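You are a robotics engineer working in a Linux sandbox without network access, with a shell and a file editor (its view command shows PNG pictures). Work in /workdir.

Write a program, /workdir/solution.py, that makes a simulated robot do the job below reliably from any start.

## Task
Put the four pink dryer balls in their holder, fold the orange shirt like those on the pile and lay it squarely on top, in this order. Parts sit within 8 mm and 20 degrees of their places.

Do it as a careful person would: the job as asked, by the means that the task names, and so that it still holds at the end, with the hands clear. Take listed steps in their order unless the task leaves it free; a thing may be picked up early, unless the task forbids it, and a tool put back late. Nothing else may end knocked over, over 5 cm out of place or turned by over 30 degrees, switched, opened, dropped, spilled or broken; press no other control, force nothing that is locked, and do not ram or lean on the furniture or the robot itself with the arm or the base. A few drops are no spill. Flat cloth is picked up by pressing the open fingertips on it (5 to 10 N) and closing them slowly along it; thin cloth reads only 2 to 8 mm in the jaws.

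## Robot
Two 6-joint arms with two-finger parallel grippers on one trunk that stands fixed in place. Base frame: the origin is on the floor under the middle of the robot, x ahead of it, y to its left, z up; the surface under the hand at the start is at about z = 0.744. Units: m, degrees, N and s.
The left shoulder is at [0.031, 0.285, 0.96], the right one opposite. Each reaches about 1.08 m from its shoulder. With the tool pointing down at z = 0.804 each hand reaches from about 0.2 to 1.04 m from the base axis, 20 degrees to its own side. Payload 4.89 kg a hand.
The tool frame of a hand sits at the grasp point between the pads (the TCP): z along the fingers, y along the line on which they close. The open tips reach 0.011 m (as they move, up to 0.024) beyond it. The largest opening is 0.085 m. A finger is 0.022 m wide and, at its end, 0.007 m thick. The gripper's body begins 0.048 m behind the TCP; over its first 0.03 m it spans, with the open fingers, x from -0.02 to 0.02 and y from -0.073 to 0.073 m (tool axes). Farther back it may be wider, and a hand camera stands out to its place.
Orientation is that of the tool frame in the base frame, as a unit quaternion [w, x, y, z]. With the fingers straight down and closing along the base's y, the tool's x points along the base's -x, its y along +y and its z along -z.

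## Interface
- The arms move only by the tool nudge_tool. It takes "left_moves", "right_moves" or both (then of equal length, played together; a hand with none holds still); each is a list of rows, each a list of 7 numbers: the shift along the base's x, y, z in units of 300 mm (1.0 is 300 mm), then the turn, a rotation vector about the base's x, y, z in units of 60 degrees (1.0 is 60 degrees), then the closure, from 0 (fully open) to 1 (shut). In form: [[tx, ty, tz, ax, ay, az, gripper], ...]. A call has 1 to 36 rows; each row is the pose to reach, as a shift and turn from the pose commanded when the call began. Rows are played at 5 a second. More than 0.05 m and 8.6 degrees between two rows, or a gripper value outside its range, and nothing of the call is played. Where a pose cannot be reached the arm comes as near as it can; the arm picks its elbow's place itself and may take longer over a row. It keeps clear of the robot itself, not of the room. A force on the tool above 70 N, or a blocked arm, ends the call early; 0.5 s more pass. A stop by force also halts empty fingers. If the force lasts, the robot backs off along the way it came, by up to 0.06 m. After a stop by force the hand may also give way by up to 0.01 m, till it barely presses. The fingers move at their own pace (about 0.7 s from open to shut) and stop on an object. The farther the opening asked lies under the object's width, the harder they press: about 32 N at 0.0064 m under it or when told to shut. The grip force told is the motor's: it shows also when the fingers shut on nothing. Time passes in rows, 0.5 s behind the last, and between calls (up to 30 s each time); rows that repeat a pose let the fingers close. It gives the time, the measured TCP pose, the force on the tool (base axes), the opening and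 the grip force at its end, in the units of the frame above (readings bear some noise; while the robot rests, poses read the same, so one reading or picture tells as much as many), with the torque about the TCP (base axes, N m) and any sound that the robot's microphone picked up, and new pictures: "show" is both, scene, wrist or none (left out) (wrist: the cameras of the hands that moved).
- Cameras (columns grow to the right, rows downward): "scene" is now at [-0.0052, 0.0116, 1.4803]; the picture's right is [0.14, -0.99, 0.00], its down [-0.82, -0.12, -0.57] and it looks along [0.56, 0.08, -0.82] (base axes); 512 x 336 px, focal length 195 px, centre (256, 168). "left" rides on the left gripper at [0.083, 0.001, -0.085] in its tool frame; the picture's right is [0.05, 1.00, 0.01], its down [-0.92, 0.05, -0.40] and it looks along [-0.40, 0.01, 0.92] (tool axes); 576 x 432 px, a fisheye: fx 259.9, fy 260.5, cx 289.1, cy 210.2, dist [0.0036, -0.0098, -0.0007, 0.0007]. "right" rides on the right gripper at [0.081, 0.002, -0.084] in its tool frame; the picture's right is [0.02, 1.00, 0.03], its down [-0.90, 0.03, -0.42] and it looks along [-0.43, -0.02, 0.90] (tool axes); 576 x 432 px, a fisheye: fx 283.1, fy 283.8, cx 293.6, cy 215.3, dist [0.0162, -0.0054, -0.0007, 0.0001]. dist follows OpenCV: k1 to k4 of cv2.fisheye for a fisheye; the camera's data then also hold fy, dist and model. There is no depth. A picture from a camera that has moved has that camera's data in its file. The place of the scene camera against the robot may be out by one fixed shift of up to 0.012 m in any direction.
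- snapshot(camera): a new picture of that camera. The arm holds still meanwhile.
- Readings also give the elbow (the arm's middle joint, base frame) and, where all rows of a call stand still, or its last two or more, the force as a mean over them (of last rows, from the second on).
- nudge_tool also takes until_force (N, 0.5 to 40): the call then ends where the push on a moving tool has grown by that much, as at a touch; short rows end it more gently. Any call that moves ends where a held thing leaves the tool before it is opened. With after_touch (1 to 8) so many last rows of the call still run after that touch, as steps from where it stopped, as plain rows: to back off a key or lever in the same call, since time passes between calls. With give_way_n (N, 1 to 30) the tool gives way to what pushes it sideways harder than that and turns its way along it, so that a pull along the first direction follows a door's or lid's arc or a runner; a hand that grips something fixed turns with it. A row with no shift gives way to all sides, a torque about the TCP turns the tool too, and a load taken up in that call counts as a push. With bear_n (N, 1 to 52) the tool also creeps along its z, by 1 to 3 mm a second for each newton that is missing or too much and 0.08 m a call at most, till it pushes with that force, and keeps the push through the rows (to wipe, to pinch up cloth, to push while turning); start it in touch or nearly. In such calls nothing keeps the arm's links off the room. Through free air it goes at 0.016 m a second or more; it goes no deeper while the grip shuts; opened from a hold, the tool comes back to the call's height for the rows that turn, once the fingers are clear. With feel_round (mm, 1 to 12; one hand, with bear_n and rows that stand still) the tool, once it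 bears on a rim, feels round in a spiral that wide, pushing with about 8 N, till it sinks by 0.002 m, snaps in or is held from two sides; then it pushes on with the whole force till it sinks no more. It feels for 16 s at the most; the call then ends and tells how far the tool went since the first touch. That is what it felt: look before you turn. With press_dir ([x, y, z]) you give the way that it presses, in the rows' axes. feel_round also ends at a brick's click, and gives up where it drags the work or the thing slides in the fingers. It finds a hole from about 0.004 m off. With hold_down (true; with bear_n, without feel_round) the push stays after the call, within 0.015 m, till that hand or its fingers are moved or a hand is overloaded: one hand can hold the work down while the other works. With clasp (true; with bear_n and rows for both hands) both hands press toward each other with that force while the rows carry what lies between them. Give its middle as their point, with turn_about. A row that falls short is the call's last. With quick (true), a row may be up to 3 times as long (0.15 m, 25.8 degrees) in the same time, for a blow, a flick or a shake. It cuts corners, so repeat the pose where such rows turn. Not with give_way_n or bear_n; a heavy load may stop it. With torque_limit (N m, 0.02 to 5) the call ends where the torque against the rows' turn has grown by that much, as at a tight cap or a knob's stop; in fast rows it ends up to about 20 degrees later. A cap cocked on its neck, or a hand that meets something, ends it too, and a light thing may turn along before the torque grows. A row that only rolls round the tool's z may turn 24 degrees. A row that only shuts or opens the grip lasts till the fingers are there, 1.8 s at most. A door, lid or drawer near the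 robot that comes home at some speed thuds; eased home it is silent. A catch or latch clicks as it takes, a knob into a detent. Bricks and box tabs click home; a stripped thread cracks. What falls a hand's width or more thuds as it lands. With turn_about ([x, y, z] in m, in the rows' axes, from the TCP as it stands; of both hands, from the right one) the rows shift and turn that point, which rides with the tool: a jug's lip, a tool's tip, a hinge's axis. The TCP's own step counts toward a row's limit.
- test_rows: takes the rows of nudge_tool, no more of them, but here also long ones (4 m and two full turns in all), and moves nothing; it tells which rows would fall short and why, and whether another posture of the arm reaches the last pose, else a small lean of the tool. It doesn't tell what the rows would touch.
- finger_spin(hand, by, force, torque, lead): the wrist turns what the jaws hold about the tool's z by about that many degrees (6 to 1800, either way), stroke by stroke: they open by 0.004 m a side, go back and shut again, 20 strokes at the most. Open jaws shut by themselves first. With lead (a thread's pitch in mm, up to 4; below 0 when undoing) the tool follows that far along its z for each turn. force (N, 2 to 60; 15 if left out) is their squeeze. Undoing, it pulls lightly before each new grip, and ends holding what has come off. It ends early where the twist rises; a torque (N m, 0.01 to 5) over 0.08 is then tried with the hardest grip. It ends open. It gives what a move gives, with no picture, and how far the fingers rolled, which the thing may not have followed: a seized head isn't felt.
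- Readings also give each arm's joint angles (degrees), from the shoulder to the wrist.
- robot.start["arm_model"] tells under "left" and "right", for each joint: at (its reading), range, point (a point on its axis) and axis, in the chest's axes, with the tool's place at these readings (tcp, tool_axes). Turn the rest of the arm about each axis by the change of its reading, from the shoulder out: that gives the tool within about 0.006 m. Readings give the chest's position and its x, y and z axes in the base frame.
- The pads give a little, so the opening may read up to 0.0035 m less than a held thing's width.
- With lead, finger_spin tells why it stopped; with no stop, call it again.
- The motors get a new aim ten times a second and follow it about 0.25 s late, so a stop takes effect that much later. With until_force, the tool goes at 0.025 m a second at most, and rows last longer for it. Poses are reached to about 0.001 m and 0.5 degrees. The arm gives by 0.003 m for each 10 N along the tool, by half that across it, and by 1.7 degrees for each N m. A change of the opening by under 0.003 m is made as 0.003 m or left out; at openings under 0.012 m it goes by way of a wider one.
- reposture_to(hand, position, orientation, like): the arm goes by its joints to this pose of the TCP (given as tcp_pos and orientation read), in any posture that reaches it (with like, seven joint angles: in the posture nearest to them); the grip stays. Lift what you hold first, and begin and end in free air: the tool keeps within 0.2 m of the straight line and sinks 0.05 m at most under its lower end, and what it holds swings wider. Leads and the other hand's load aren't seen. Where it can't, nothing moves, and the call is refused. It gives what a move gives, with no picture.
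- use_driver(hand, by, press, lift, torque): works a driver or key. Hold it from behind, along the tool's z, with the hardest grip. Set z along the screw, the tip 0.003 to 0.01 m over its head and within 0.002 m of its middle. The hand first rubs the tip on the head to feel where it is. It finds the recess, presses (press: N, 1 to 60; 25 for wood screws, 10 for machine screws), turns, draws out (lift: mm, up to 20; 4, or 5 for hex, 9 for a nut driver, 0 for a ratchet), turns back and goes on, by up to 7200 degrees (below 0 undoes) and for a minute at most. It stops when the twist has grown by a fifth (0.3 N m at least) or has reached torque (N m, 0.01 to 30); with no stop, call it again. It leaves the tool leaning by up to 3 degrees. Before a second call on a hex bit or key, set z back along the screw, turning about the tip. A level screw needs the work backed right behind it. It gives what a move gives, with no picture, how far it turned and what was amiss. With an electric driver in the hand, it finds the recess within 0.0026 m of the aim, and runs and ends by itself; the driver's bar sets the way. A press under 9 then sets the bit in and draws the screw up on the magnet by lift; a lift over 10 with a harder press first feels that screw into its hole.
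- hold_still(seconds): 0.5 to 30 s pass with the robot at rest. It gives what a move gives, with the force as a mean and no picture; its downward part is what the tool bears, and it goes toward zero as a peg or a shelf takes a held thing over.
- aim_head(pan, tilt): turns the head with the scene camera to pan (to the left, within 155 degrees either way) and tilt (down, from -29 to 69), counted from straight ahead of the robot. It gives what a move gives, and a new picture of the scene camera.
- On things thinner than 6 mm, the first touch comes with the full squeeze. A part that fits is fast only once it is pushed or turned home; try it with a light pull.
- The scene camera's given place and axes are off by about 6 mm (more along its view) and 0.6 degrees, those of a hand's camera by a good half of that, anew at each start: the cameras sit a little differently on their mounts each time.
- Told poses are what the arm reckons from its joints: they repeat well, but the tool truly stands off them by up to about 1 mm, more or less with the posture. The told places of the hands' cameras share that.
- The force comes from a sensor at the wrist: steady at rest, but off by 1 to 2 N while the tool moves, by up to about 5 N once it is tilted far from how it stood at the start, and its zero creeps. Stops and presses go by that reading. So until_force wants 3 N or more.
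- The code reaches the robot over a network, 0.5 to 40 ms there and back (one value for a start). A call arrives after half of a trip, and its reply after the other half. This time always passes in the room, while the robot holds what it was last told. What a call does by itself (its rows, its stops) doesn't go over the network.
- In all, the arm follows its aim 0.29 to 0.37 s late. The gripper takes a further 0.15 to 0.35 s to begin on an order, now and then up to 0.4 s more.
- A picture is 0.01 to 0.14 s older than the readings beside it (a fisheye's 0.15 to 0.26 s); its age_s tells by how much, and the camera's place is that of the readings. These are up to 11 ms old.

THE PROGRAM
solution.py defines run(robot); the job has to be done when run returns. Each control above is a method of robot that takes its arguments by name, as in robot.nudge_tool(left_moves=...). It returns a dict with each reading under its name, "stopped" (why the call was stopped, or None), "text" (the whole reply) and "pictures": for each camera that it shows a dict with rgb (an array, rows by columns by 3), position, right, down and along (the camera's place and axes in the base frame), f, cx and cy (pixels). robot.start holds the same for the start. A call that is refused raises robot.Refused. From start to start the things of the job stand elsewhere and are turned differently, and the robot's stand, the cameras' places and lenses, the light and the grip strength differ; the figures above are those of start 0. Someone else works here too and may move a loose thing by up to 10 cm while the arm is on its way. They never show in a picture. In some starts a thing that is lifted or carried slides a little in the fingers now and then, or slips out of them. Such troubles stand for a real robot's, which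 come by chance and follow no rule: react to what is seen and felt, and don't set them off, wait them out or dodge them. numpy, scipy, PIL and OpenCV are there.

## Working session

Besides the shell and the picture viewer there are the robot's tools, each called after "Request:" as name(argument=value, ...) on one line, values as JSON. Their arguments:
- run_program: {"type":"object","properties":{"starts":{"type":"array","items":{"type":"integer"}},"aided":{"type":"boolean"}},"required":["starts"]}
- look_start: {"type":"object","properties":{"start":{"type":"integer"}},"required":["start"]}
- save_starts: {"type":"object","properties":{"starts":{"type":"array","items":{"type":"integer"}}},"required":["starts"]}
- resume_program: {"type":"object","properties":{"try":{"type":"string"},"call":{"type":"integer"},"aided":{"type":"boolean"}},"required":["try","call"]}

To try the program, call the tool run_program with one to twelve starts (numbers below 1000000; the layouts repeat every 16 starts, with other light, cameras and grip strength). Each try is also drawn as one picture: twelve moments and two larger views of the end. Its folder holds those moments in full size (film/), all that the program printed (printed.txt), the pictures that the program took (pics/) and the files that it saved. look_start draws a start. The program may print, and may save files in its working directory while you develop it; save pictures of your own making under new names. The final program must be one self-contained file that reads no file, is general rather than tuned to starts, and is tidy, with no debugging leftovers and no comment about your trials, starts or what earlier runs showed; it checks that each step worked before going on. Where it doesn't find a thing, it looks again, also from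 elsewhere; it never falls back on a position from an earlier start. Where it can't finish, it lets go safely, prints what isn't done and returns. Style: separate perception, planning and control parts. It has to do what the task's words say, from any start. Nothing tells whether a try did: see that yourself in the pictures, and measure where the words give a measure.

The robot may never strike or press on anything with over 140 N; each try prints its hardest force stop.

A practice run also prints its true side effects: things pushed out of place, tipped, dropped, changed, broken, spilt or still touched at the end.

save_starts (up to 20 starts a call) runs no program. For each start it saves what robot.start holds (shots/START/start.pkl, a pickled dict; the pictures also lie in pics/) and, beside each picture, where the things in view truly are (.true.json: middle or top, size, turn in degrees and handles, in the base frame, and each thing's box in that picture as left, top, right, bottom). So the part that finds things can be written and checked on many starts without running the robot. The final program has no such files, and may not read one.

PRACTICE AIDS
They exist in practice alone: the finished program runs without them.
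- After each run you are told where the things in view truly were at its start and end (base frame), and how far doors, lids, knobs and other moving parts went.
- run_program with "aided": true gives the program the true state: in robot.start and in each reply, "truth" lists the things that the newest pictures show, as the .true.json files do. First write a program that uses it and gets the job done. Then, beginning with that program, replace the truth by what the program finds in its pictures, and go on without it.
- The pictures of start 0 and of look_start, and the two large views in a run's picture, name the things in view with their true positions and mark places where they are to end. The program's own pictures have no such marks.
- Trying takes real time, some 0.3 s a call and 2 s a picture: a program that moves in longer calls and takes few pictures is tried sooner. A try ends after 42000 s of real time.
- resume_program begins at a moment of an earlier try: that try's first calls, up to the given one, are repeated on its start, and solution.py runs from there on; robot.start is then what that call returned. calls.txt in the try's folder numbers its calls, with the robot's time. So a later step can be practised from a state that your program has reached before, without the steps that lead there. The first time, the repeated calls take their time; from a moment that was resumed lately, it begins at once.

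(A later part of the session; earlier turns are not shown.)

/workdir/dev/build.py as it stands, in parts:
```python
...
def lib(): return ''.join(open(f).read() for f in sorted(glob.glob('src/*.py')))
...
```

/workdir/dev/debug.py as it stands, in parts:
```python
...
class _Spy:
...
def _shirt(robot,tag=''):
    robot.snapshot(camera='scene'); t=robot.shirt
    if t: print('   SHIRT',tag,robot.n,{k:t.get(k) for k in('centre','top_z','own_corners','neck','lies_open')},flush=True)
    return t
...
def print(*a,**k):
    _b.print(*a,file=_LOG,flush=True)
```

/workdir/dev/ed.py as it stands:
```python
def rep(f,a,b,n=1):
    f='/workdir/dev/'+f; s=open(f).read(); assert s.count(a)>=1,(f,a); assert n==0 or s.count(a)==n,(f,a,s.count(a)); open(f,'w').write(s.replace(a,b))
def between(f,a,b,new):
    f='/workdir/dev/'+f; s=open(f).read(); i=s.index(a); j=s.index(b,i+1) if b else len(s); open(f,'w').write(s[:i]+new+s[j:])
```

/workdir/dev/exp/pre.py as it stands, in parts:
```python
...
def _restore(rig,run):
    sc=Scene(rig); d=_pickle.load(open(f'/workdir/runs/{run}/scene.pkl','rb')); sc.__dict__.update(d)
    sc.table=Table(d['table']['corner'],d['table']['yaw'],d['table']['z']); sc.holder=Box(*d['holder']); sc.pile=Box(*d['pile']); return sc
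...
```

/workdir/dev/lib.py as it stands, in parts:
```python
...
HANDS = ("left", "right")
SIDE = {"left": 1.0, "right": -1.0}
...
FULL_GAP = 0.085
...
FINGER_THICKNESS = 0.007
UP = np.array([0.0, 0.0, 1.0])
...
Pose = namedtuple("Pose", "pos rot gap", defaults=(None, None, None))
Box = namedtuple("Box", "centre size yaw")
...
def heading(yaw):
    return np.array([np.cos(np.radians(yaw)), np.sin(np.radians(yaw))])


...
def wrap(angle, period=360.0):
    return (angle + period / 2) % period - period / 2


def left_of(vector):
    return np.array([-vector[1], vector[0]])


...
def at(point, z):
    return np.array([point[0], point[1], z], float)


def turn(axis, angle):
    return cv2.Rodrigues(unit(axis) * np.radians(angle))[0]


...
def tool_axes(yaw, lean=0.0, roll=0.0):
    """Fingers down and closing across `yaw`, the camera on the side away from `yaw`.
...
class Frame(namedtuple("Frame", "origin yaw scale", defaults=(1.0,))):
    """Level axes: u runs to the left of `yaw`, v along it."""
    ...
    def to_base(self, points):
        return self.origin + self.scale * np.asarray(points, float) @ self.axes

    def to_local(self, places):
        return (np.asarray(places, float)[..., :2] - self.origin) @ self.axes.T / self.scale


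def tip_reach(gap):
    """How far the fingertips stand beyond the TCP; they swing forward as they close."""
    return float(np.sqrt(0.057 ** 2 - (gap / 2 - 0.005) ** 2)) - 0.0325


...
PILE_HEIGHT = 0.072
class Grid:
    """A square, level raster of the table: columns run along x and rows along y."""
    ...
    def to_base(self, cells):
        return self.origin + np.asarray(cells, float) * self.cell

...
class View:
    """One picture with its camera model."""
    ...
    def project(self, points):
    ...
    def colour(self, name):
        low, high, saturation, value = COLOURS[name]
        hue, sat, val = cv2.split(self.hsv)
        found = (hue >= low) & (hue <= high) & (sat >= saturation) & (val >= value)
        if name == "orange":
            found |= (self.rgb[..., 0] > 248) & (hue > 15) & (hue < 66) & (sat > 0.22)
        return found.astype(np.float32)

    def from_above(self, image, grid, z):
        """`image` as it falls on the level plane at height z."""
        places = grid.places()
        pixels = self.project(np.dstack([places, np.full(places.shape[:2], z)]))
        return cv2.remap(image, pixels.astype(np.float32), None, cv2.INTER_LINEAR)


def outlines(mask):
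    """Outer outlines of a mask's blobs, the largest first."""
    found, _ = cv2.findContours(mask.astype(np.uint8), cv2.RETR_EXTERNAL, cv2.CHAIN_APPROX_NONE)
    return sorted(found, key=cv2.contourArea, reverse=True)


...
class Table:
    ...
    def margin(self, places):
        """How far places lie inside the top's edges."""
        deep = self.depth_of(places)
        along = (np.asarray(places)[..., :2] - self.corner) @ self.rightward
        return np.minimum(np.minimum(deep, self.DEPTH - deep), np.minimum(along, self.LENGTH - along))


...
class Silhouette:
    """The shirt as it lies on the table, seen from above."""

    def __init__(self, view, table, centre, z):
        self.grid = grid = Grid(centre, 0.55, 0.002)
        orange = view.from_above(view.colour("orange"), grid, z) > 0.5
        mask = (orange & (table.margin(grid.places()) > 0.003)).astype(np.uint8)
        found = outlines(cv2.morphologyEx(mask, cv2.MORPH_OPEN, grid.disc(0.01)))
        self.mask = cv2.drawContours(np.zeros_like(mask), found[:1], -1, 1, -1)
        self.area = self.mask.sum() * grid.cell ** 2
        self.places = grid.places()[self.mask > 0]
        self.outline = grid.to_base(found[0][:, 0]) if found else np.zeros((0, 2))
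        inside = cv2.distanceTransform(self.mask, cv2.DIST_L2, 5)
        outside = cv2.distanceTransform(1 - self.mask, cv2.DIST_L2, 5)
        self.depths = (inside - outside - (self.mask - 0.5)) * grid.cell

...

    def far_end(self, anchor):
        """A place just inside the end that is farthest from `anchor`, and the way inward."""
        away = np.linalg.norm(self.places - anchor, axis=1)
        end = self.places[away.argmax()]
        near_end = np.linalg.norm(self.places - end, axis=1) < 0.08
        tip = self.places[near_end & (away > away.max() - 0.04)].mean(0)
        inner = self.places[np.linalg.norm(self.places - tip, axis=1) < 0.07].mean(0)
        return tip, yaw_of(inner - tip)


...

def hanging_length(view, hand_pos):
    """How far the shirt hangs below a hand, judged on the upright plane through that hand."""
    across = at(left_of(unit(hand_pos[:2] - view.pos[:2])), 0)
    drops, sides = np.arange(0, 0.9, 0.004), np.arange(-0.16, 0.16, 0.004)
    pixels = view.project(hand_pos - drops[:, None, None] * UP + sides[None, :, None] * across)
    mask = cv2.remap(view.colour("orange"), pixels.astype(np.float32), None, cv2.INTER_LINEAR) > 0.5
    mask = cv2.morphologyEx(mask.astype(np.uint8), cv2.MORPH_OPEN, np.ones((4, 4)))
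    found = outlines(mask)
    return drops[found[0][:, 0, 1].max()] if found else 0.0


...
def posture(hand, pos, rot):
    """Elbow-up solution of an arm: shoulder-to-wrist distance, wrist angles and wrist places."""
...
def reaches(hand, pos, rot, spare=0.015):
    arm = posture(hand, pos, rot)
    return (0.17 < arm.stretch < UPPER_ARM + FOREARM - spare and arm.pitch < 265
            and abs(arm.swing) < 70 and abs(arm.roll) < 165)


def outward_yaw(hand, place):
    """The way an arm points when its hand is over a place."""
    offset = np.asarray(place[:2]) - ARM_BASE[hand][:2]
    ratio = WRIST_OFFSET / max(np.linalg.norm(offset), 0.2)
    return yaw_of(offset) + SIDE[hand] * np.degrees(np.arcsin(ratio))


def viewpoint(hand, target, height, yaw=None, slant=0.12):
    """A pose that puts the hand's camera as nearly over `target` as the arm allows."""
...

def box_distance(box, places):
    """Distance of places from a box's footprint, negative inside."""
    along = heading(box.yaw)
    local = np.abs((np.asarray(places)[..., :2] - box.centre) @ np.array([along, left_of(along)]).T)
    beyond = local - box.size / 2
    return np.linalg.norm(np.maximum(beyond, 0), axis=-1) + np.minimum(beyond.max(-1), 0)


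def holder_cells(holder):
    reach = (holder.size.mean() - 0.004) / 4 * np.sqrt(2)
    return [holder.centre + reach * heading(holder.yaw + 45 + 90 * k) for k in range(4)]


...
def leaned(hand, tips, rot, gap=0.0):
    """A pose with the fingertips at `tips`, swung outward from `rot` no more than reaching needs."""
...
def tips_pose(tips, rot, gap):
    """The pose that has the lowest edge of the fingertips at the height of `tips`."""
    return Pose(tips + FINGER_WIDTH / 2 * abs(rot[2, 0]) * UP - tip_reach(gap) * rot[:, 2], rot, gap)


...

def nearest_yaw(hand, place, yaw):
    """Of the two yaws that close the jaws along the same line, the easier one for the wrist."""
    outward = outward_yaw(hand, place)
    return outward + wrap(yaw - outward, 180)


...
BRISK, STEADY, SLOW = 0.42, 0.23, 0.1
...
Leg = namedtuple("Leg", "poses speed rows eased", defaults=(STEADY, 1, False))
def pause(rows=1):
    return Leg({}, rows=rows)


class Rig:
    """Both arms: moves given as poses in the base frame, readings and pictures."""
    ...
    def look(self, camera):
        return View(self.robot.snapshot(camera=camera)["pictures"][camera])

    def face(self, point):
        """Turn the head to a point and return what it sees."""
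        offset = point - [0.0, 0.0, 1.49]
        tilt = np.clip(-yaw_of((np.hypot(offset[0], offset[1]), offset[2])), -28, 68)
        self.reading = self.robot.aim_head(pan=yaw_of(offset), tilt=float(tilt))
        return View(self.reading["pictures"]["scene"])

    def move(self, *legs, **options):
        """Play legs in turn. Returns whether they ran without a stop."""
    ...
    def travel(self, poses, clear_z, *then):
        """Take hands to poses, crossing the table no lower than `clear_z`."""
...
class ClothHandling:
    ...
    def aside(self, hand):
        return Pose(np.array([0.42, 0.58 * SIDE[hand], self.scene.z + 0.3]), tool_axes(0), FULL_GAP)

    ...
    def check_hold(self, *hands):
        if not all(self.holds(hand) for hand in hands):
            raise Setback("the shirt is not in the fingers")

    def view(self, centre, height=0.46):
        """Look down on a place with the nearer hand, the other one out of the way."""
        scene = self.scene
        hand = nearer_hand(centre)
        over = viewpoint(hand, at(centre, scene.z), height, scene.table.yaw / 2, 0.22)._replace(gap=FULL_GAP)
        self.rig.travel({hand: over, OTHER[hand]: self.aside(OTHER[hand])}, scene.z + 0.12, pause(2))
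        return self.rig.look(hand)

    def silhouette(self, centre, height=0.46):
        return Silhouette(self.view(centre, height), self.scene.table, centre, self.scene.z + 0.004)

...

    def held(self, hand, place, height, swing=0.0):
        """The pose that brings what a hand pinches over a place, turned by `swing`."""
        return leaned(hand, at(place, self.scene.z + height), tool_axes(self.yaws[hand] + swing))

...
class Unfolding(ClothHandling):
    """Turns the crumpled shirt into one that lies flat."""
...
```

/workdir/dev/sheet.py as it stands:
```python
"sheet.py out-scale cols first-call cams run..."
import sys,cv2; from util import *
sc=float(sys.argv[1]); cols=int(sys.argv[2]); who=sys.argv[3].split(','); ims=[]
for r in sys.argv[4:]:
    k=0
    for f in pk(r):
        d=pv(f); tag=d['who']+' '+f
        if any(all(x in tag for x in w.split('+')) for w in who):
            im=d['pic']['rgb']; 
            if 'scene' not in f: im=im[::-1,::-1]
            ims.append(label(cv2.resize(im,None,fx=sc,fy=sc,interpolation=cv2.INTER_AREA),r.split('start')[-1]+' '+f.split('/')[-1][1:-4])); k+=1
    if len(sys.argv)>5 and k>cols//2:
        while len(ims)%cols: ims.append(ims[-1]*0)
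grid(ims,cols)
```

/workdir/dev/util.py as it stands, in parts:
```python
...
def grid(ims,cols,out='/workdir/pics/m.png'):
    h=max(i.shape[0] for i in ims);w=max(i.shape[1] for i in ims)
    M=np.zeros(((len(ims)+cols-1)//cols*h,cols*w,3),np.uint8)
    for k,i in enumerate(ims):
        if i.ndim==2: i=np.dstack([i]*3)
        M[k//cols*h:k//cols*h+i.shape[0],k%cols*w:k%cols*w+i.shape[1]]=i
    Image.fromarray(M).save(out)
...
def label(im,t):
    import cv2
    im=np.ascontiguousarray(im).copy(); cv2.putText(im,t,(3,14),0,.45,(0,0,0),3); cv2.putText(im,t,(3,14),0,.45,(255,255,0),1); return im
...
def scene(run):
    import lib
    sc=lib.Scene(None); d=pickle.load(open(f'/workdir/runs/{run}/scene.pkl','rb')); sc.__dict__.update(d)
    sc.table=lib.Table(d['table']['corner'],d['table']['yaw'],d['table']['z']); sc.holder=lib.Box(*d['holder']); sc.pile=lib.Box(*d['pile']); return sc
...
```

```bash
cd /workdir/dev; python3 - <<'E'
from ed import *
rep('src/12_percept_shirt.py','''    """The shirt as it lies on the table, seen from above."""

    def __init__(self, view, table, centre, z):
        self.grid = grid = Grid(centre, 0.55, 0.002)
        orange = view.from_above(view.colour("orange"), grid, z) > 0.5
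        mask = (orange & (table.margin(grid.places()) > 0.003)).astype(np.uint8)
''','''    """A shirt as it lies on the table, seen from above, with its outline at height z."""

    def __init__(self, view, table, centre, z, colour="orange"):
        self.view, self.z = view, z
        self.grid = grid = Grid(centre, 0.55, 0.002)
        cloth = view.from_above(view.colour(colour), grid, z) > 0.5
        mask = (cloth & (table.margin(grid.places()) > 0.003)).astype(np.uint8)
''')
rep('src/12_percept_shirt.py','''    def far_end(self, anchor):''','''    def rectangle(self, yaw):
        """The rectangle that follows most of the outline, its first side roughly along `yaw`."""
        frame = Frame(self.places.mean(0), yaw + wrap(cv2.minAreaRect(self.outline.astype(np.float32))[2] - yaw, 90))
        size = np.sqrt(12) * frame.to_local(self.places).std(0)[::-1]
        found = least_squares(lambda state: box_distance(Box(state[:2], state[2:4], state[4]), self.outline),
                              [*frame.origin, *size, frame.yaw], loss="soft_l1", f_scale=0.004,
                              x_scale=[0.01, 0.01, 0.01, 0.01, 4.0]).x
        return Box(found[:2], found[2:4] + self.grid.cell, found[4])

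    def far_end(self, anchor):''')
rep('src/12_percept_shirt.py','''def hanging_length(''','''def find_collar(view, z, middle, yaw):
    """How clearly a front collar's dark U shows inside an edge that faces `yaw`, and where."""
    light = np.log(cv2.GaussianBlur(view.rgb.astype(np.float32).sum(2), (0, 0), 0.7) + 20)
    angles = np.radians(np.arange(-55, 56, 5))
    depths = np.array([0.04, 0.043, 0.046, 0.052, 0.055, 0.058])[:, None]
    arcs = np.dstack([(depths + 0.007) * np.sin(angles), -depths * np.cos(angles)])
    options = []
    for place in Frame(middle, yaw).to_base(Grid((0.0, -0.008), 0.024, 0.003).places().reshape(-1, 2)):
        places = Frame(place, yaw).to_base(arcs)
        pixels = view.project(np.dstack([places, np.full(places.shape[:2], z)]))
        rings = cv2.remap(light, pixels.astype(np.float32), None, cv2.INTER_LINEAR)
        options.append((np.percentile(rings[3:].mean(0) - rings[:3].mean(0), 30), place))
    return max(options, key=lambda option: option[0])


def find_top_shirt(view, table, near):
    """The pile's top shirt in a view from above, its yaw toward its collar; None if it isn't clear."""
    shape = Silhouette(view, table, near, table.z + PILE_HEIGHT - 0.012, "green")
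    if not 0.02 < shape.area < 0.05:
        return None
    box = shape.rectangle(0.0)
    turned = [Box(box.centre, np.roll(box.size, k), wrap(box.yaw + 90 * k)) for k in range(4)]
    contrasts = [find_collar(view, table.z + PILE_HEIGHT, edge_middle(box, 1), box.yaw)[0] for box in turned]
    second, first = np.sort(contrasts)[-2:]
    return turned[np.argmax(contrasts)] if first > second + 0.04 else None


def hanging_length(''')
rep('src/00_head.py','''def tip_reach(''','''def box_distance(box, places):
    """Distance of places from a box's footprint, negative inside."""
    beyond = np.abs(Frame(box.centre, box.yaw).to_local(places))[..., ::-1] - box.size / 2
    return np.linalg.norm(np.maximum(beyond, 0), axis=-1) + np.minimum(beyond.max(-1), 0)


def edge_middle(box, end):
    """The middle of the edge that a box's yaw points to (end 1) or away from (end -1)."""
    return box.centre + end * box.size[0] / 2 * heading(box.yaw)


def tip_reach(''')
between('src/20_plan.py','def box_distance(','def holder_cells(','')
rep('src/22_plan_shirt.py','''def nearest_yaw(''','''def edge_axes(inward, tilt, camera_side):
    """Jaws one over the other, for an edge: the tips swing toward the yaw `inward` by `tilt`.

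    The camera is to the left (`camera_side` 1) or to the right (-1) of that way.
    """
    return tool_axes(inward - 90 * camera_side, 0.0, tilt * camera_side)


def lower_tip_pose(tip, rot, gap):
    """The pose that has the outer edge of the lower fingertip at `tip`."""
    return tips_pose(tip + (gap / 2 + FINGER_THICKNESS) * np.sign(rot[2, 1]) * rot[:, 1], rot, gap)


def nearest_yaw(''')
rep('src/45_shirt.py','''    def held(self, hand, place''','''    def scoop(self, edges, gaps, depth):
        """Work one fingertip under edges at (place, inward, rot) while the jaws close in steps."""
        rig, z = self.rig, self.scene.z

        def poses(inset, height, gap):
            return {hand: lower_tip_pose(at(place + inset * heading(inward), z + height), rot, gap)
                    for hand, (place, inward, rot) in edges.items()}

        insets = np.linspace(-0.008, depth, len(gaps))
        idle = {hand: self.aside(hand) for hand in HANDS}
        rig.travel({**idle, **poses(insets[0], 0.04, gaps[0])}, self.scene.clear_z,
                   Leg(poses(insets[0], 0.0, gaps[0]), 0.07))
        for inset, gap in zip(insets[1:], gaps[1:]):
            rig.move(Leg({hand: Pose(gap=gap) for hand in edges}), Leg(poses(inset, 0.0, gap), 0.05))
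        rig.move(Leg({hand: Pose(gap=0.0) for hand in edges}))
        self.check_hold(*edges)

    def held(self, hand, place''')
E
cat > exp/e6.py <<'E'
def run(robot):
    try: _run(robot)
    except Stuck as e: print('STUCK',e)
def _peek(rig,hand,target,yaw,dist=0.3,lean=45):
    rot=tool_axes(yaw,lean); view=rot@np.array([-.4,0,.92]); view=turn(at(left_of(heading(yaw)),0),12)@view
    return Pose(target-dist*view-rot@[0.082,0,-0.085],rot,FULL_GAP)
def halve(robot,rig,sc,U,F):
    S=U.silhouette(F.to_base([0,-0.02]),0.36); loc=F.to_local(S.places)
    top=loc[:,1].min(); hem=np.percentile(loc[np.abs(loc[:,0])<.05,1],99)+0.002; v0=top+0.04
    band=loc[np.abs(loc[:,1]-v0)<.01,0]; us={'left':band.max(),'right':band.min()}
    edges={}
    for h in HANDS:
        P=F.to_base([us[h],v0])
        for d in range(0,61,5):
            inw=F.yaw-SIDE[h]*(90-d); rot=edge_axes(inw,35,SIDE[h]); pose=lower_tip_pose(at(P,sc.z),rot,0.04)
            r=posture(h,*pose[:2]).roll; r0=posture(h,pose.pos,edge_axes(F.yaw,35,SIDE[h])).roll
            if r*r0>0 and abs(r)<162: break
        print('EDGE',h,d,r,us[h],v0,hem)
        edges[h]=(P,inw,rot)
    U.scoop(edges,[0.045,0.028,0.012],0.02); robot.snapshot(camera='left'); robot.snapshot(camera='right')
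    v1=hem-0.04; legs=[]
    for k,(s,hh,a,tilt) in enumerate([(0.03,0.04,15,40),(0.2,0.1,50,45),(0.47,0.132,90,48),(0.75,0.115,130,48),(0.93,0.06,165,48),(1,0.025,180,48)]):
        poses={}
        for h in HANDS:
            d=wrap(edges[h][1]-(F.yaw-90*SIDE[h]))
            rot=edge_axes(F.yaw-90*SIDE[h]+d*(1-a/180),tilt,SIDE[h])@turn(UP,-SIDE[h]*(a-d*a/180*0))
            poses[h]=leaned(h,at(F.to_base([SIDE[h]*((us['left']-us['right'])/2-0.022)+(us['left']+us['right'])/2*(1-s),v0+s*(v1-v0)]),sc.z+hh),rot)
        legs.append(Leg(poses,0.2))
        if k in(2,5): rig.move(*legs); legs=[]; robot.snapshot(camera='scene')
    robot.snapshot(camera='left'); robot.snapshot(camera='right')
    aim=dict(rig.aim)
    rig.move(Leg({h:Pose(gap=0.025) for h in HANDS}),Leg({h:Pose(aim[h].pos-0.05*aim[h].rot[:,2]) for h in HANDS},SLOW))
def carry(robot,rig,sc,U,F):
    h='right'
    rig.travel({h:viewpoint(h,at(sc.pile.centre,sc.z+.06),0.27,slant=0.05)._replace(gap=FULL_GAP),'left':U.aside('left')},sc.z+.18,pause(2))
    pile=find_top_shirt(rig.look(h),sc.table,sc.pile.centre); print('PILE',pile)
    def packet(c,z,yaw):
        rig.travel({h:viewpoint(h,at(c,z),0.29,slant=0.05)._replace(gap=FULL_GAP)},sc.z+.18,pause(2))
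        S=Silhouette(rig.look(h),sc.table,c,z+0.014); B=S.rectangle(yaw); print('PACKET',B,box_distance(B,S.outline).max()); _shirt(robot); return B
    B=packet(F.to_base([0,.1]),sc.z,F.yaw)
    side=1 if wrap(pile.yaw-outward_yaw(h,pile.centre))+wrap(B.yaw-outward_yaw(h,B.centre))>0 else -1
    U.scoop({h:(edge_middle(B,-1),B.yaw,edge_axes(B.yaw,46,side))},[0.085,0.07,0.055,0.04,0.028],0.035)
    robot.snapshot(camera=h); g=rig.gap(h)
    def pose(box,inset,height,tilt): return lower_tip_pose(at(edge_middle(box,-1)+inset*heading(box.yaw),sc.z+height),edge_axes(box.yaw,tilt,side),g)._replace(gap=0.0)
    rig.move(Leg({h:pose(B,0.045,0.08,55)},SLOW),Leg({h:pose(B,0.07,0.27,75),'left':_peek(rig,'left',at(B.centre,sc.z+.17),B.yaw-75,0.33,40)},0.15),pause(2))
    robot.snapshot(camera=h); robot.snapshot(camera='left')
    T=Box(pile.centre,B.size,pile.yaw)
    rig.move(Leg({h:pose(T,0.13,0.26,65),'left':_peek(rig,'left',at(T.centre,sc.z+.1),outward_yaw('left',T.centre)-10,0.36,35)},0.15,eased=True),Leg({h:pose(T,0.13,0.215,65)},SLOW),pause(1))
    robot.snapshot(camera=h); robot.snapshot(camera='left')
    rig.move(Leg({h:pose(T,0.06,0.135,65)},0.08),Leg({h:pose(T,0.035,0.078,65)},0.08),pause(1))
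    robot.snapshot(camera=h); robot.snapshot(camera='left')
    op=lambda inset,height,gap: lower_tip_pose(at(edge_middle(T,-1)+inset*heading(T.yaw),sc.z+height),edge_axes(T.yaw,65,side),gap)
    rig.move(Leg({h:op(0.035,0.078,0.055)},0.03),pause(1),Leg({h:op(-0.025,0.09,0.055)},0.06))
    robot.snapshot(camera=h); robot.snapshot(camera='left')
    rig.move(Leg({'left':U.aside('left')},BRISK))
    packet(pile.centre,sc.z+PILE_HEIGHT,pile.yaw)
def _run(robot):
    robot=_Spy(robot); rig=Rig(robot); sc=_restore(rig,'007_start8'); U=Unfolding(rig,sc)
    S=Silhouette(rig.look('left'),sc.table,rig.aim['left'].pos[:2],sc.z+.008); B=S.rectangle(0); print(B)
    F=Frame(B.centre-0.012*heading(B.yaw),B.yaw); rig.face(at(B.centre,sc.z))
    halve(robot,rig,sc,U,F); carry(robot,rig,sc,U,F)
E
MIN=80 python3 build.py pre e6
cat > mock.py <<'E'
"kinematic dry run with replayed pictures"
import numpy as np, pickle
from scipy.spatial.transform import Rotation as R
import lib
class Mock:
    class Refused(Exception): pass
    def __init__(s,poses,pics):
        s.p={h:list(poses[h]) for h in poses}; s.pics=pics; s.t=0; s.start=s.read()
    def read(s):
        d={'t':s.t,'stopped':None,'text':'','pictures':{}}
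        for h,(p,r,g) in s.p.items():
            q=R.from_matrix(r).as_quat(); d[h+'_tcp_pos']=list(p); d[h+'_orientation']=[q[3],*q[:3]]; d[h+'_finger_gap']=max(g,0.004); d[h+'_wrist_force']=[0,0,0]
        return d
    def nudge_tool(s,**k):
        for h in s.p:
            if h+'_moves' in k:
                p,r,g=s.p[h]; bad=None; low=9
                for row in k[h+'_moves']:
                    s.p[h]=[p+0.3*np.array(row[:3]),R.from_rotvec(60*np.array(row[3:6]),degrees=True).as_matrix()@r,(1-row[6])*.085]
                    a=lib.posture(h,*s.p[h][:2]); low=min(low,a.wrist[2])
                    if not lib.reaches(h,*s.p[h][:2],0.003): bad=np.round(a[:4],2)
                if bad is not None or low<0.84: print('   BAD',h,bad,round(low,3),s.p[h][0].round(3))
                n=len(k[h+'_moves'])
        s.t+=n*.2+.5; return s.read()
    def snapshot(s,camera): return {'pictures':{camera:s.pics(camera,s.p)}}
    def aim_head(s,**k): d=s.read(); d['pictures']={'scene':s.pics('scene',s.p)}; return d
E
mkdir -p /tmp/m_start8; cd /tmp/m_start8; python3 - <<'E'
import sys; sys.path[:0]=['/workdir','/workdir/dev']
from mock import *; from util import *; import solution as S
def pics(c,p):
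    if c=='right' and p['right'][0][1]<-.4 and not hasattr(pics,'d'): pics.d=1; return pv(pk('007_start8','004*')[0])['pic']
    return pv(pk('007_start8','139*' if hasattr(pics,'d') else '121*')[0])['pic']
S.run(Mock({'left':(np.array([0.647,0.028,1.071]),S.tool_axes(0),.085),'right':(np.array([.42,-.58,1.036]),S.tool_axes(0),.085)},pics))
print(open('log.txt').read())
E
```

```text
Box(centre=array([0.69162311, 0.02201616]), size=array([0.3590627 , 0.18672541]), yaw=np.float64(-5.494462531347463))
[2] face<_run<run rows=aim_head dt=0.0 t=0.0 real=0 
     TEXT 
[3] view<silhouette<halve rows=3q dt=1.1 t=1.1 real=0 l:[0.663,0.025,1.011] F[0,0,0] g85.0 r:[0.42,-0.58,1.036] F[0,0,0] g85.0 
     TEXT 
EDGE left 20 159.20774138751793 0.10248495348009411 -0.13241076478216168 0.19280317200842284
EDGE right 0 -161.6074286342155 -0.11160498898736482 -0.13241076478216168 0.19280317200842284
[5] scoop<halve<_run rows=18q dt=4.1 t=5.2 real=0 l:[0.559,0.134,0.77] F[0,0,0] g45.0 r:[0.538,-0.072,0.77] F[0,0,0] g45.0 
     TEXT 
[6] scoop<halve<_run rows=2 dt=0.9 t=6.1 real=0 l:[0.56,0.129,0.767] F[0,0,0] g28.0 r:[0.538,-0.066,0.767] F[0,0,0] g28.0 
     TEXT 
[7] scoop<halve<_run rows=2 dt=0.9 t=7.0 real=0 l:[0.562,0.122,0.763] F[0,0,0] g12.0 r:[0.539,-0.059,0.763] F[0,0,0] g12.0 
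     TEXT 
[8] scoop<halve<_run rows=1 dt=0.7 t=7.7 real=0 l:[0.562,0.122,0.763] F[0,0,0] g4.0 r:[0.539,-0.059,0.763] F[0,0,0] g4.0 
     TEXT 
[11] halve<_run<run rows=15 dt=3.5 t=11.2 real=0 l:[0.688,0.123,0.892] F[0,0,0] g4.0 r:[0.671,-0.082,0.892] F[0,0,0] g4.0 
     TEXT 
[13] halve<_run<run rows=15 dt=3.5 t=14.7 real=0 l:[0.842,0.111,0.777] F[0,0,0] g4.0 r:[0.822,-0.094,0.777] F[0,0,0] g4.0 
     TEXT 
[17] halve<_run<run rows=4 dt=1.3 t=16.0 real=0 l:[0.845,0.148,0.81] F[0,0,0] g25.0 r:[0.818,-0.131,0.81] F[0,0,0] g25.0 
     TEXT 
[18] carry<_run<run rows=12q dt=2.9 t=18.9 real=0 l:[0.42,0.58,1.036] F[0,0,0] g85.0 r:[0.555,-0.576,0.981] F[0,0,0] g85.0 
     TEXT 
PILE Box(centre=array([ 0.49675238, -0.54151437]), size=array([0.17000662, 0.16514663]), yaw=np.float64(23.048111170220494))
[20] packet<carry<_run rows=10q dt=2.5 t=21.4 real=0 r:[0.83,0.034,0.948] F[0,0,0] g85.0 
     TEXT 
PACKET Box(centre=array([0.7955164 , 0.01428208]), size=array([0.18577811, 0.19794516]), yaw=np.float64(-7.122541682183915)) 0.01760244772656336
[23] scoop<carry<_run rows=14q dt=3.3 t=24.7 real=0 l:[0.42,0.58,1.036] F[0,0,0] g85.0 r:[0.722,0.023,0.778] F[0,0,0] g85.0 
     TEXT 
[24] scoop<carry<_run rows=2 dt=0.9 t=25.6 real=0 r:[0.724,0.023,0.777] F[0,0,0] g70.0 
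     TEXT 
[25] scoop<carry<_run rows=2 dt=0.9 t=26.5 real=0 r:[0.726,0.023,0.774] F[0,0,0] g55.0 
     TEXT 
[26] scoop<carry<_run rows=2 dt=0.9 t=27.4 real=0 r:[0.73,0.022,0.771] F[0,0,0] g40.0 
     TEXT 
[27] scoop<carry<_run rows=2 dt=0.9 t=28.3 real=0 r:[0.736,0.022,0.767] F[0,0,0] g28.0 
     TEXT 
[28] scoop<carry<_run rows=1 dt=0.7 t=29.0 real=0 r:[0.736,0.022,0.767] F[0,0,0] g4.0 
     TEXT 
[30] carry<_run<run rows=25 dt=5.5 t=34.5 real=0 l:[0.776,0.155,1.099] F[0,0,0] g85.0 r:[0.752,0.02,1.021] F[0,0,0] g4.0 
     TEXT 
[33] carry<_run<run rows=36 dt=7.7 t=42.2 real=0 l:[0.443,-0.406,1.062] F[0,0,0] g85.0 r:[0.514,-0.534,0.999] F[0,0,0] g4.0 
     TEXT 
[34] carry<_run<run rows=3 dt=1.1 t=43.3 real=0 l:[0.443,-0.406,1.062] F[0,0,0] g85.0 r:[0.514,-0.534,0.969] F[0,0,0] g4.0 
     TEXT 
[37] carry<_run<run rows=12 dt=2.9 t=46.2 real=0 r:[0.427,-0.571,0.832] F[0,0,0] g4.0 
     TEXT 
[40] carry<_run<run rows=12 dt=2.9 t=49.1 real=0 r:[0.385,-0.589,0.865] F[0,0,0] g55.0 
     TEXT 
[43] carry<_run<run rows=12q dt=2.9 t=52.0 real=0 l:[0.42,0.58,1.036] F[0,0,0] g85.0 
     TEXT 
[44] packet<carry<_run rows=9q dt=2.3 t=54.3 real=0 r:[0.554,-0.578,1.013] F[0,0,0] g85.0 
     TEXT 
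PACKET Box(centre=array([ 0.77043602, -0.0236485 ]), size=array([0.13408758, 0.0632314 ]), yaw=np.float64(-6.536757794079729)) 0.01288099035218955
```

Request:
resume_program(try="007_start8", call=120, aided=true)

```text
start 8: the program ran to its end; ended at 285 s after 46 calls; force stops 0; side effects: none; picture: runs/008_start8/film.png
truly, at the start (base frame, m): ball holder middle [0.824, -0.499, 0.75], turned -24.0 degrees; dryer ball middle [0.657, -0.349, 0.763], turned 97.0 degrees; dryer ball middle [0.607, -0.296, 0.763], turned -33.0 degrees; dryer ball middle [0.463, -0.311, 0.763], turned -7.0 degrees; dryer ball middle [0.851, -0.298, 0.763], turned -106.0 degrees; orange toddler shirt middle [0.549, 0.108, 0.759], its own corners (two of the hem, then the upper outer ends) [[0.461, 0.115, 0.738], [0.485, 0.185, 0.739], [0.586, 0.187, 0.738], [0.597, 0.061, 0.737]], the middle of its top edge [0.624, 0.155, 0.752], 20% lying open; folded toddler shirt middle [0.495, -0.55, 0.796]; folded toddler shirt middle [0.493, -0.544, 0.771]; folded toddler shirt middle [0.49, -0.552, 0.748]
truly, at the end (base frame, m): ball holder middle [0.824, -0.499, 0.75], turned -24.0 degrees; dryer ball middle [0.839, -0.536, 0.767], turned 129.0 degrees; dryer ball middle [0.812, -0.459, 0.767], turned -13.0 degrees; dryer ball middle [0.782, -0.518, 0.767], turned 14.0 degrees; dryer ball middle [0.864, -0.485, 0.767], turned -90.0 degrees; orange toddler shirt middle [0.489, -0.564, 0.828], its own corners (two of the hem, then the upper outer ends) [[0.426, -0.535, 0.838], [0.495, -0.619, 0.821], [0.581, -0.63, 0.802], [0.529, -0.492, 0.823]], the middle of its top edge [0.576, -0.524, 0.851], 21% lying open; folded toddler shirt middle [0.494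, -0.551, 0.793]; folded toddler shirt middle [0.493, -0.544, 0.77]; folded toddler shirt middle [0.49, -0.552, 0.747]
```

```bash
cd /workdir/dev; cut -c1-210 ../runs/008_start8/log.txt; python3 sheet.py 0.58 5 halve,carry 008_start8
```

```text
Box(centre=array([0.69236033, 0.02240671]), size=array([0.35938888, 0.18688628]), yaw=np.float64(-5.563972703248512))
[2] face<_run<run rows=aim_head dt=1.3 t=207.7 real=896 
[3] view<silhouette<halve rows=3q dt=1.2 t=208.9 real=897 l:[0.663,0.026,1.011] F[0.5,0.1,0.2] g85.1 r:[0.42,-0.579,1.036] F[0.0,0.0,-0.3] g85.1 
EDGE left 20 159.63891337001047 0.10415501585801383 -0.13530462379554423 0.1932557860008981
EDGE right 0 -161.6076575938035 -0.11354211214397264 -0.13530462379554423 0.1932557860008981
[5] scoop<halve<_run rows=18q dt=4.4 t=213.3 real=901 l:[0.557,0.137,0.771] F[2.2,-0.7,0.2] g45.2 r:[0.535,-0.072,0.77] F[-3.3,2.4,-0.1] g44.8 
[6] scoop<halve<_run rows=2 dt=1.7 t=215.0 real=908 l:[0.559,0.131,0.768] F[1.9,-0.6,0.2] g28.1 r:[0.536,-0.067,0.767] F[-3.6,2.2,-0.3] g27.7 
[7] scoop<halve<_run rows=2 dt=5.8 t=220.8 real=953 l:[0.56,0.125,0.763] F[2.1,-0.4,0.3] g11.8 r:[0.537,-0.059,0.763] F[-3.7,1.8,-0.5] g11.8 
[8] scoop<halve<_run rows=1 dt=5.7 t=226.5 real=1006 l:[0.56,0.125,0.764] F[2.1,-0.5,0.4] g4.6 r:[0.537,-0.059,0.763] F[-3.9,1.6,-0.5] g4.2 
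[11] halve<_run<run rows=15 dt=3.9 t=230.4 real=1046 l:[0.688,0.126,0.892] F[2.5,-1.0,-0.6] g4.6 r:[0.671,-0.083,0.892] F[-4.6,3.7,-1.0] g4.2 
[13] halve<_run<run rows=15 dt=3.7 t=234.1 real=1086 l:[0.844,0.113,0.777] F[1.8,-0.5,0.2] g4.2 r:[0.823,-0.095,0.777] F[-4.3,3.2,0.5] g3.4 
[17] halve<_run<run rows=4 dt=2.2 t=236.3 real=1108 l:[0.847,0.151,0.811] F[2.5,-1.1,-0.3] g25.1 r:[0.819,-0.133,0.81] F[-4.1,2.9,-0.8] g24.7 
[18] carry<_run<run rows=12q dt=3.0 t=239.3 real=1111 l:[0.42,0.58,1.036] F[0.7,-0.4,0.1] g85.1 r:[0.556,-0.575,0.98] F[-0.2,0.3,-0.1] g84.7 
PILE Box(centre=array([ 0.49730711, -0.54967227]), size=array([0.16947748, 0.16416809]), yaw=np.float64(22.771749396977214))
[20] packet<carry<_run rows=10q dt=2.9 t=242.2 real=1113 cpu=0.2 r:[0.831,0.034,0.948] F[-0.4,0.5,-0.9] g85.1 
PACKET Box(centre=array([0.78115241, 0.01766493]), size=array([0.16870265, 0.2238594 ]), yaw=np.float64(-6.8409951013097645)) 0.009187317555554395
   SHIRT  22 {'centre': [0.761, 0.013, 0.753], 'top_z': 0.788, 'own_corners': [[0.719, 0.07, 0.757], [0.723, -0.048, 0.745], [0.812, -0.088, 0.744], [0.841, 0.073, 0.752]], 'neck': [0.863, 0.012, 0.746], 'lies_
[23] scoop<carry<_run rows=14q dt=3.6 t=245.8 real=1121 l:[0.42,0.58,1.036] F[0.4,-0.3,-0.3] g85.1 r:[0.717,0.026,0.778] F[-1.2,2.6,-0.5] g84.7 
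[24] scoop<carry<_run rows=2 dt=1.5 t=247.3 real=1131 r:[0.718,0.025,0.777] F[-1.2,2.3,-0.4] g69.9 
[25] scoop<carry<_run rows=2 dt=1.7 t=249.0 real=1147 r:[0.721,0.025,0.774] F[-1.7,2.7,-0.6] g55.1 
[26] scoop<carry<_run rows=2 dt=5.8 t=254.8 real=1203 r:[0.725,0.024,0.77] F[-1.6,3.0,-0.3] g38.4 
[27] scoop<carry<_run rows=2 dt=1.7 t=256.5 real=1222 r:[0.73,0.024,0.767] F[-2.0,2.3,0.2] g25.5 
[28] scoop<carry<_run rows=1 dt=1.7 t=258.2 real=1250 r:[0.73,0.024,0.767] F[-0.6,2.7,1.2] g9.9 
[30] carry<_run<run rows=25 dt=5.7 t=263.9 real=1350 l:[0.762,0.158,1.099] F[1.9,-0.7,0.1] g85.1 r:[0.747,0.022,1.023] F[-1.4,4.5,-2.5] g9.5 
[33] carry<_run<run rows=36 dt=8.0 t=271.9 real=1482 l:[0.444,-0.413,1.062] F[2.0,-0.7,-0.6] g85.1 r:[0.524,-0.538,1.002] F[-3.5,4.9,-1.9] g9.5 
[34] carry<_run<run rows=3 dt=1.2 t=273.1 real=1513 l:[0.444,-0.413,1.062] F[2.0,-0.4,-0.2] g85.1 r:[0.524,-0.538,0.972] F[-3.3,4.8,-1.8] g9.5 
[37] carry<_run<run rows=12 dt=3.2 t=276.3 real=1600 r:[0.437,-0.575,0.835] F[-3.2,5.0,-0.5] g9.5 
[40] carry<_run<run rows=11 dt=2.9 t=279.2 real=1636 r:[0.394,-0.593,0.865] F[-3.2,5.1,-1.6] g54.7 
[43] carry<_run<run rows=12q dt=3.2 t=282.4 real=1639 l:[0.42,0.58,1.035] F[0.7,-0.5,-0.5] g85.1 
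[44] packet<carry<_run rows=9q dt=2.5 t=284.9 real=1641 r:[0.554,-0.586,1.013] F[-0.4,0.1,-0.5] g85.1 
PACKET Box(centre=array([ 0.5081494 , -0.56223081]), size=array([0.16754012, 0.18738204]), yaw=np.float64(22.704834861387653)) 0.011045489187779298
   SHIRT  46 {'centre': [0.489, -0.564, 0.828], 'top_z': 0.862, 'own_corners': [[0.426, -0.535, 0.838], [0.495, -0.619, 0.821], [0.581, -0.63, 0.802], [0.529, -0.492, 0.823]], 'neck': [0.576, -0.524, 0.851], 'l
```

View /workdir/pics/m.png

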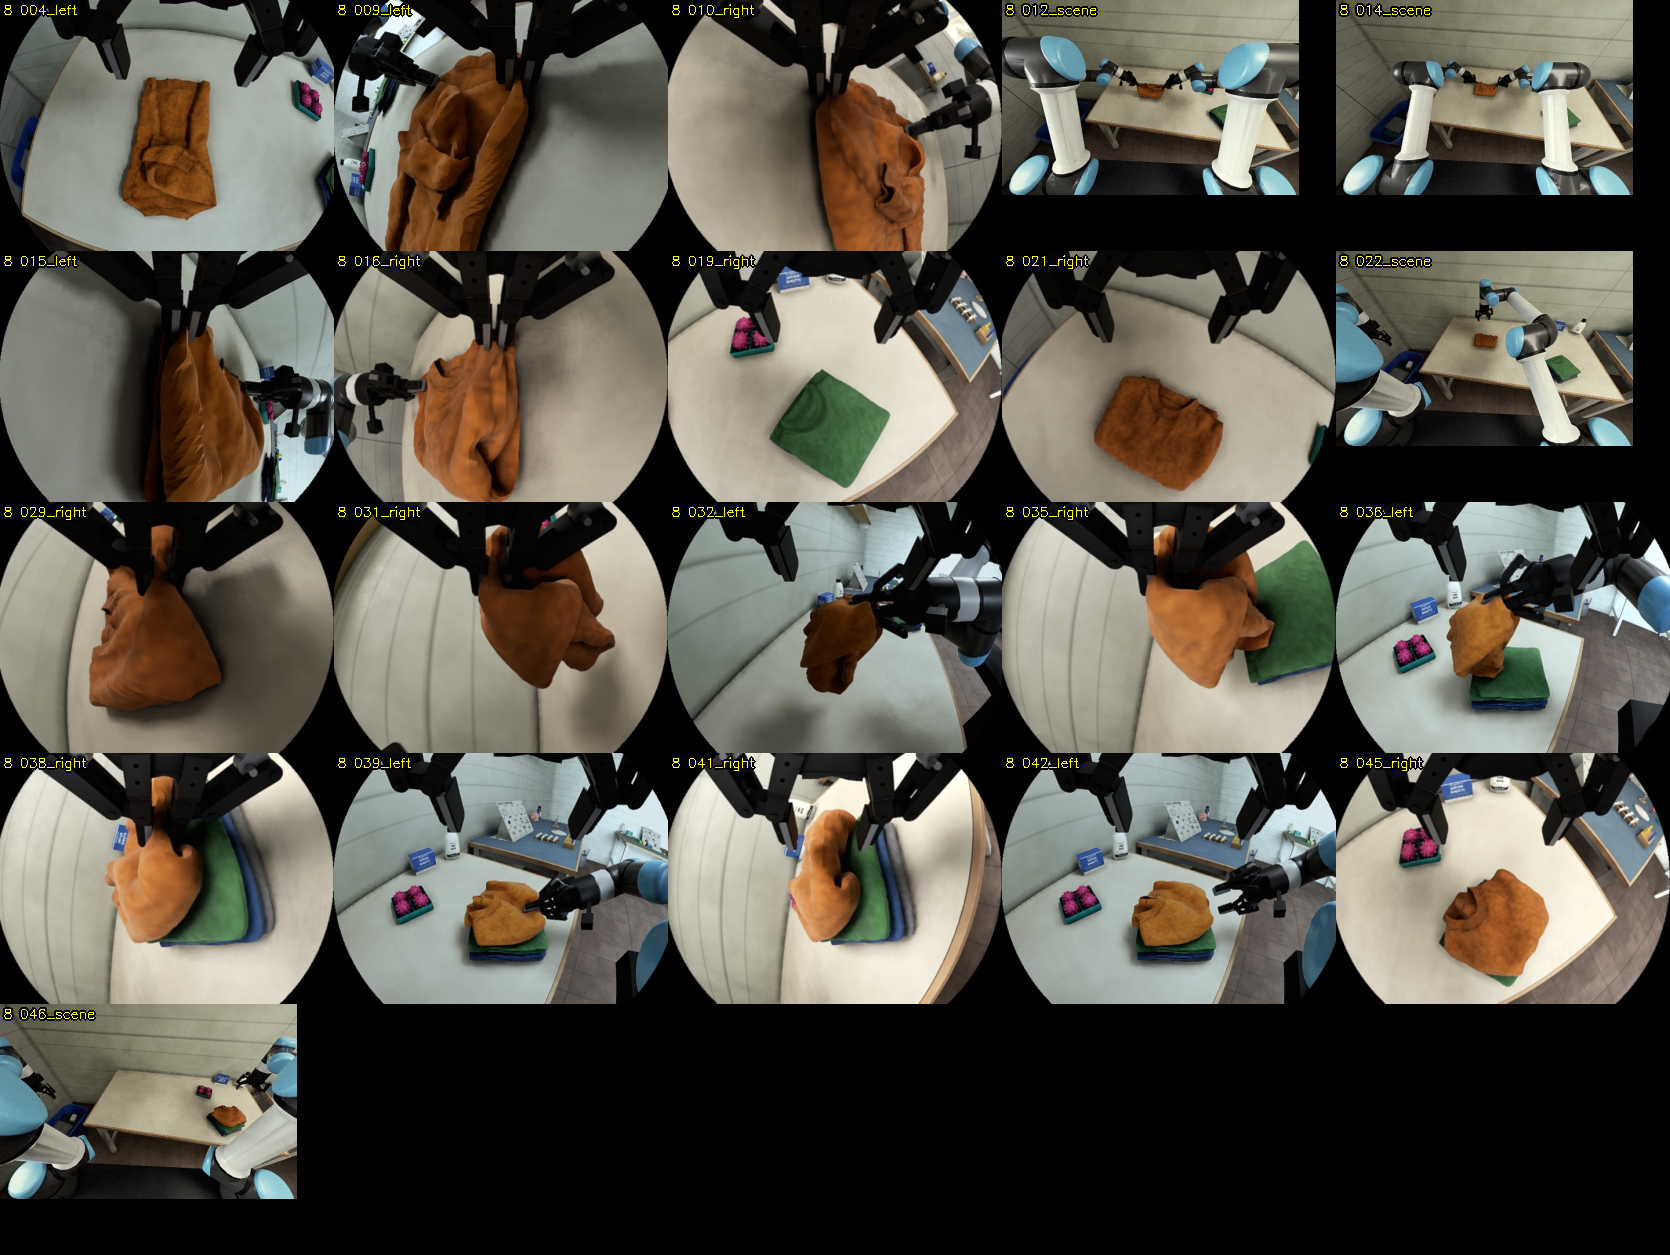

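```bash
cd /workdir/dev; cat > zoom.py <<'E'
"zoom.py cols size run:call ... : crops round the orange shirt"
import sys,cv2; from util import *; from lib import *
ims=[]; N=int(sys.argv[2])
for a in sys.argv[3:]:
    r,cs=a.split(':')
    for c in cs.split(','):
        f=pk(r,f'{int(c):03d}*')[0] if int(c)>=0 else [x for x in pk(r) if 'scene' not in x][int(c)]; v=View(pv(f)['pic']); o=outlines(v.colour('orange')*(v.hsv[...,1]>.55))[0]; x,y,w,h=cv2.boundingRect(o); s=max(w,h)*1.45
        im=cv2.resize(cv2.getRectSubPix(v.rgb,(int(s),int(s)),(x+w/2,y+h/2)),(N,N),interpolation=cv2.INTER_CUBIC)
        if 'scene' not in f: im=im[::-1,::-1]
        im=np.clip(im*(190/np.percentile(im[N//3:-N//3,N//3:-N//3,0],80)),0,255).astype(np.uint8)
        ims.append(label(im,r+' '+f.split('/')[-1][1:-4]))
grid(ims,int(sys.argv[1]))
E
python3 zoom.py 4 400 008_start8:4,9,21,32,36,39,42,45
```

```text
(no output)
```

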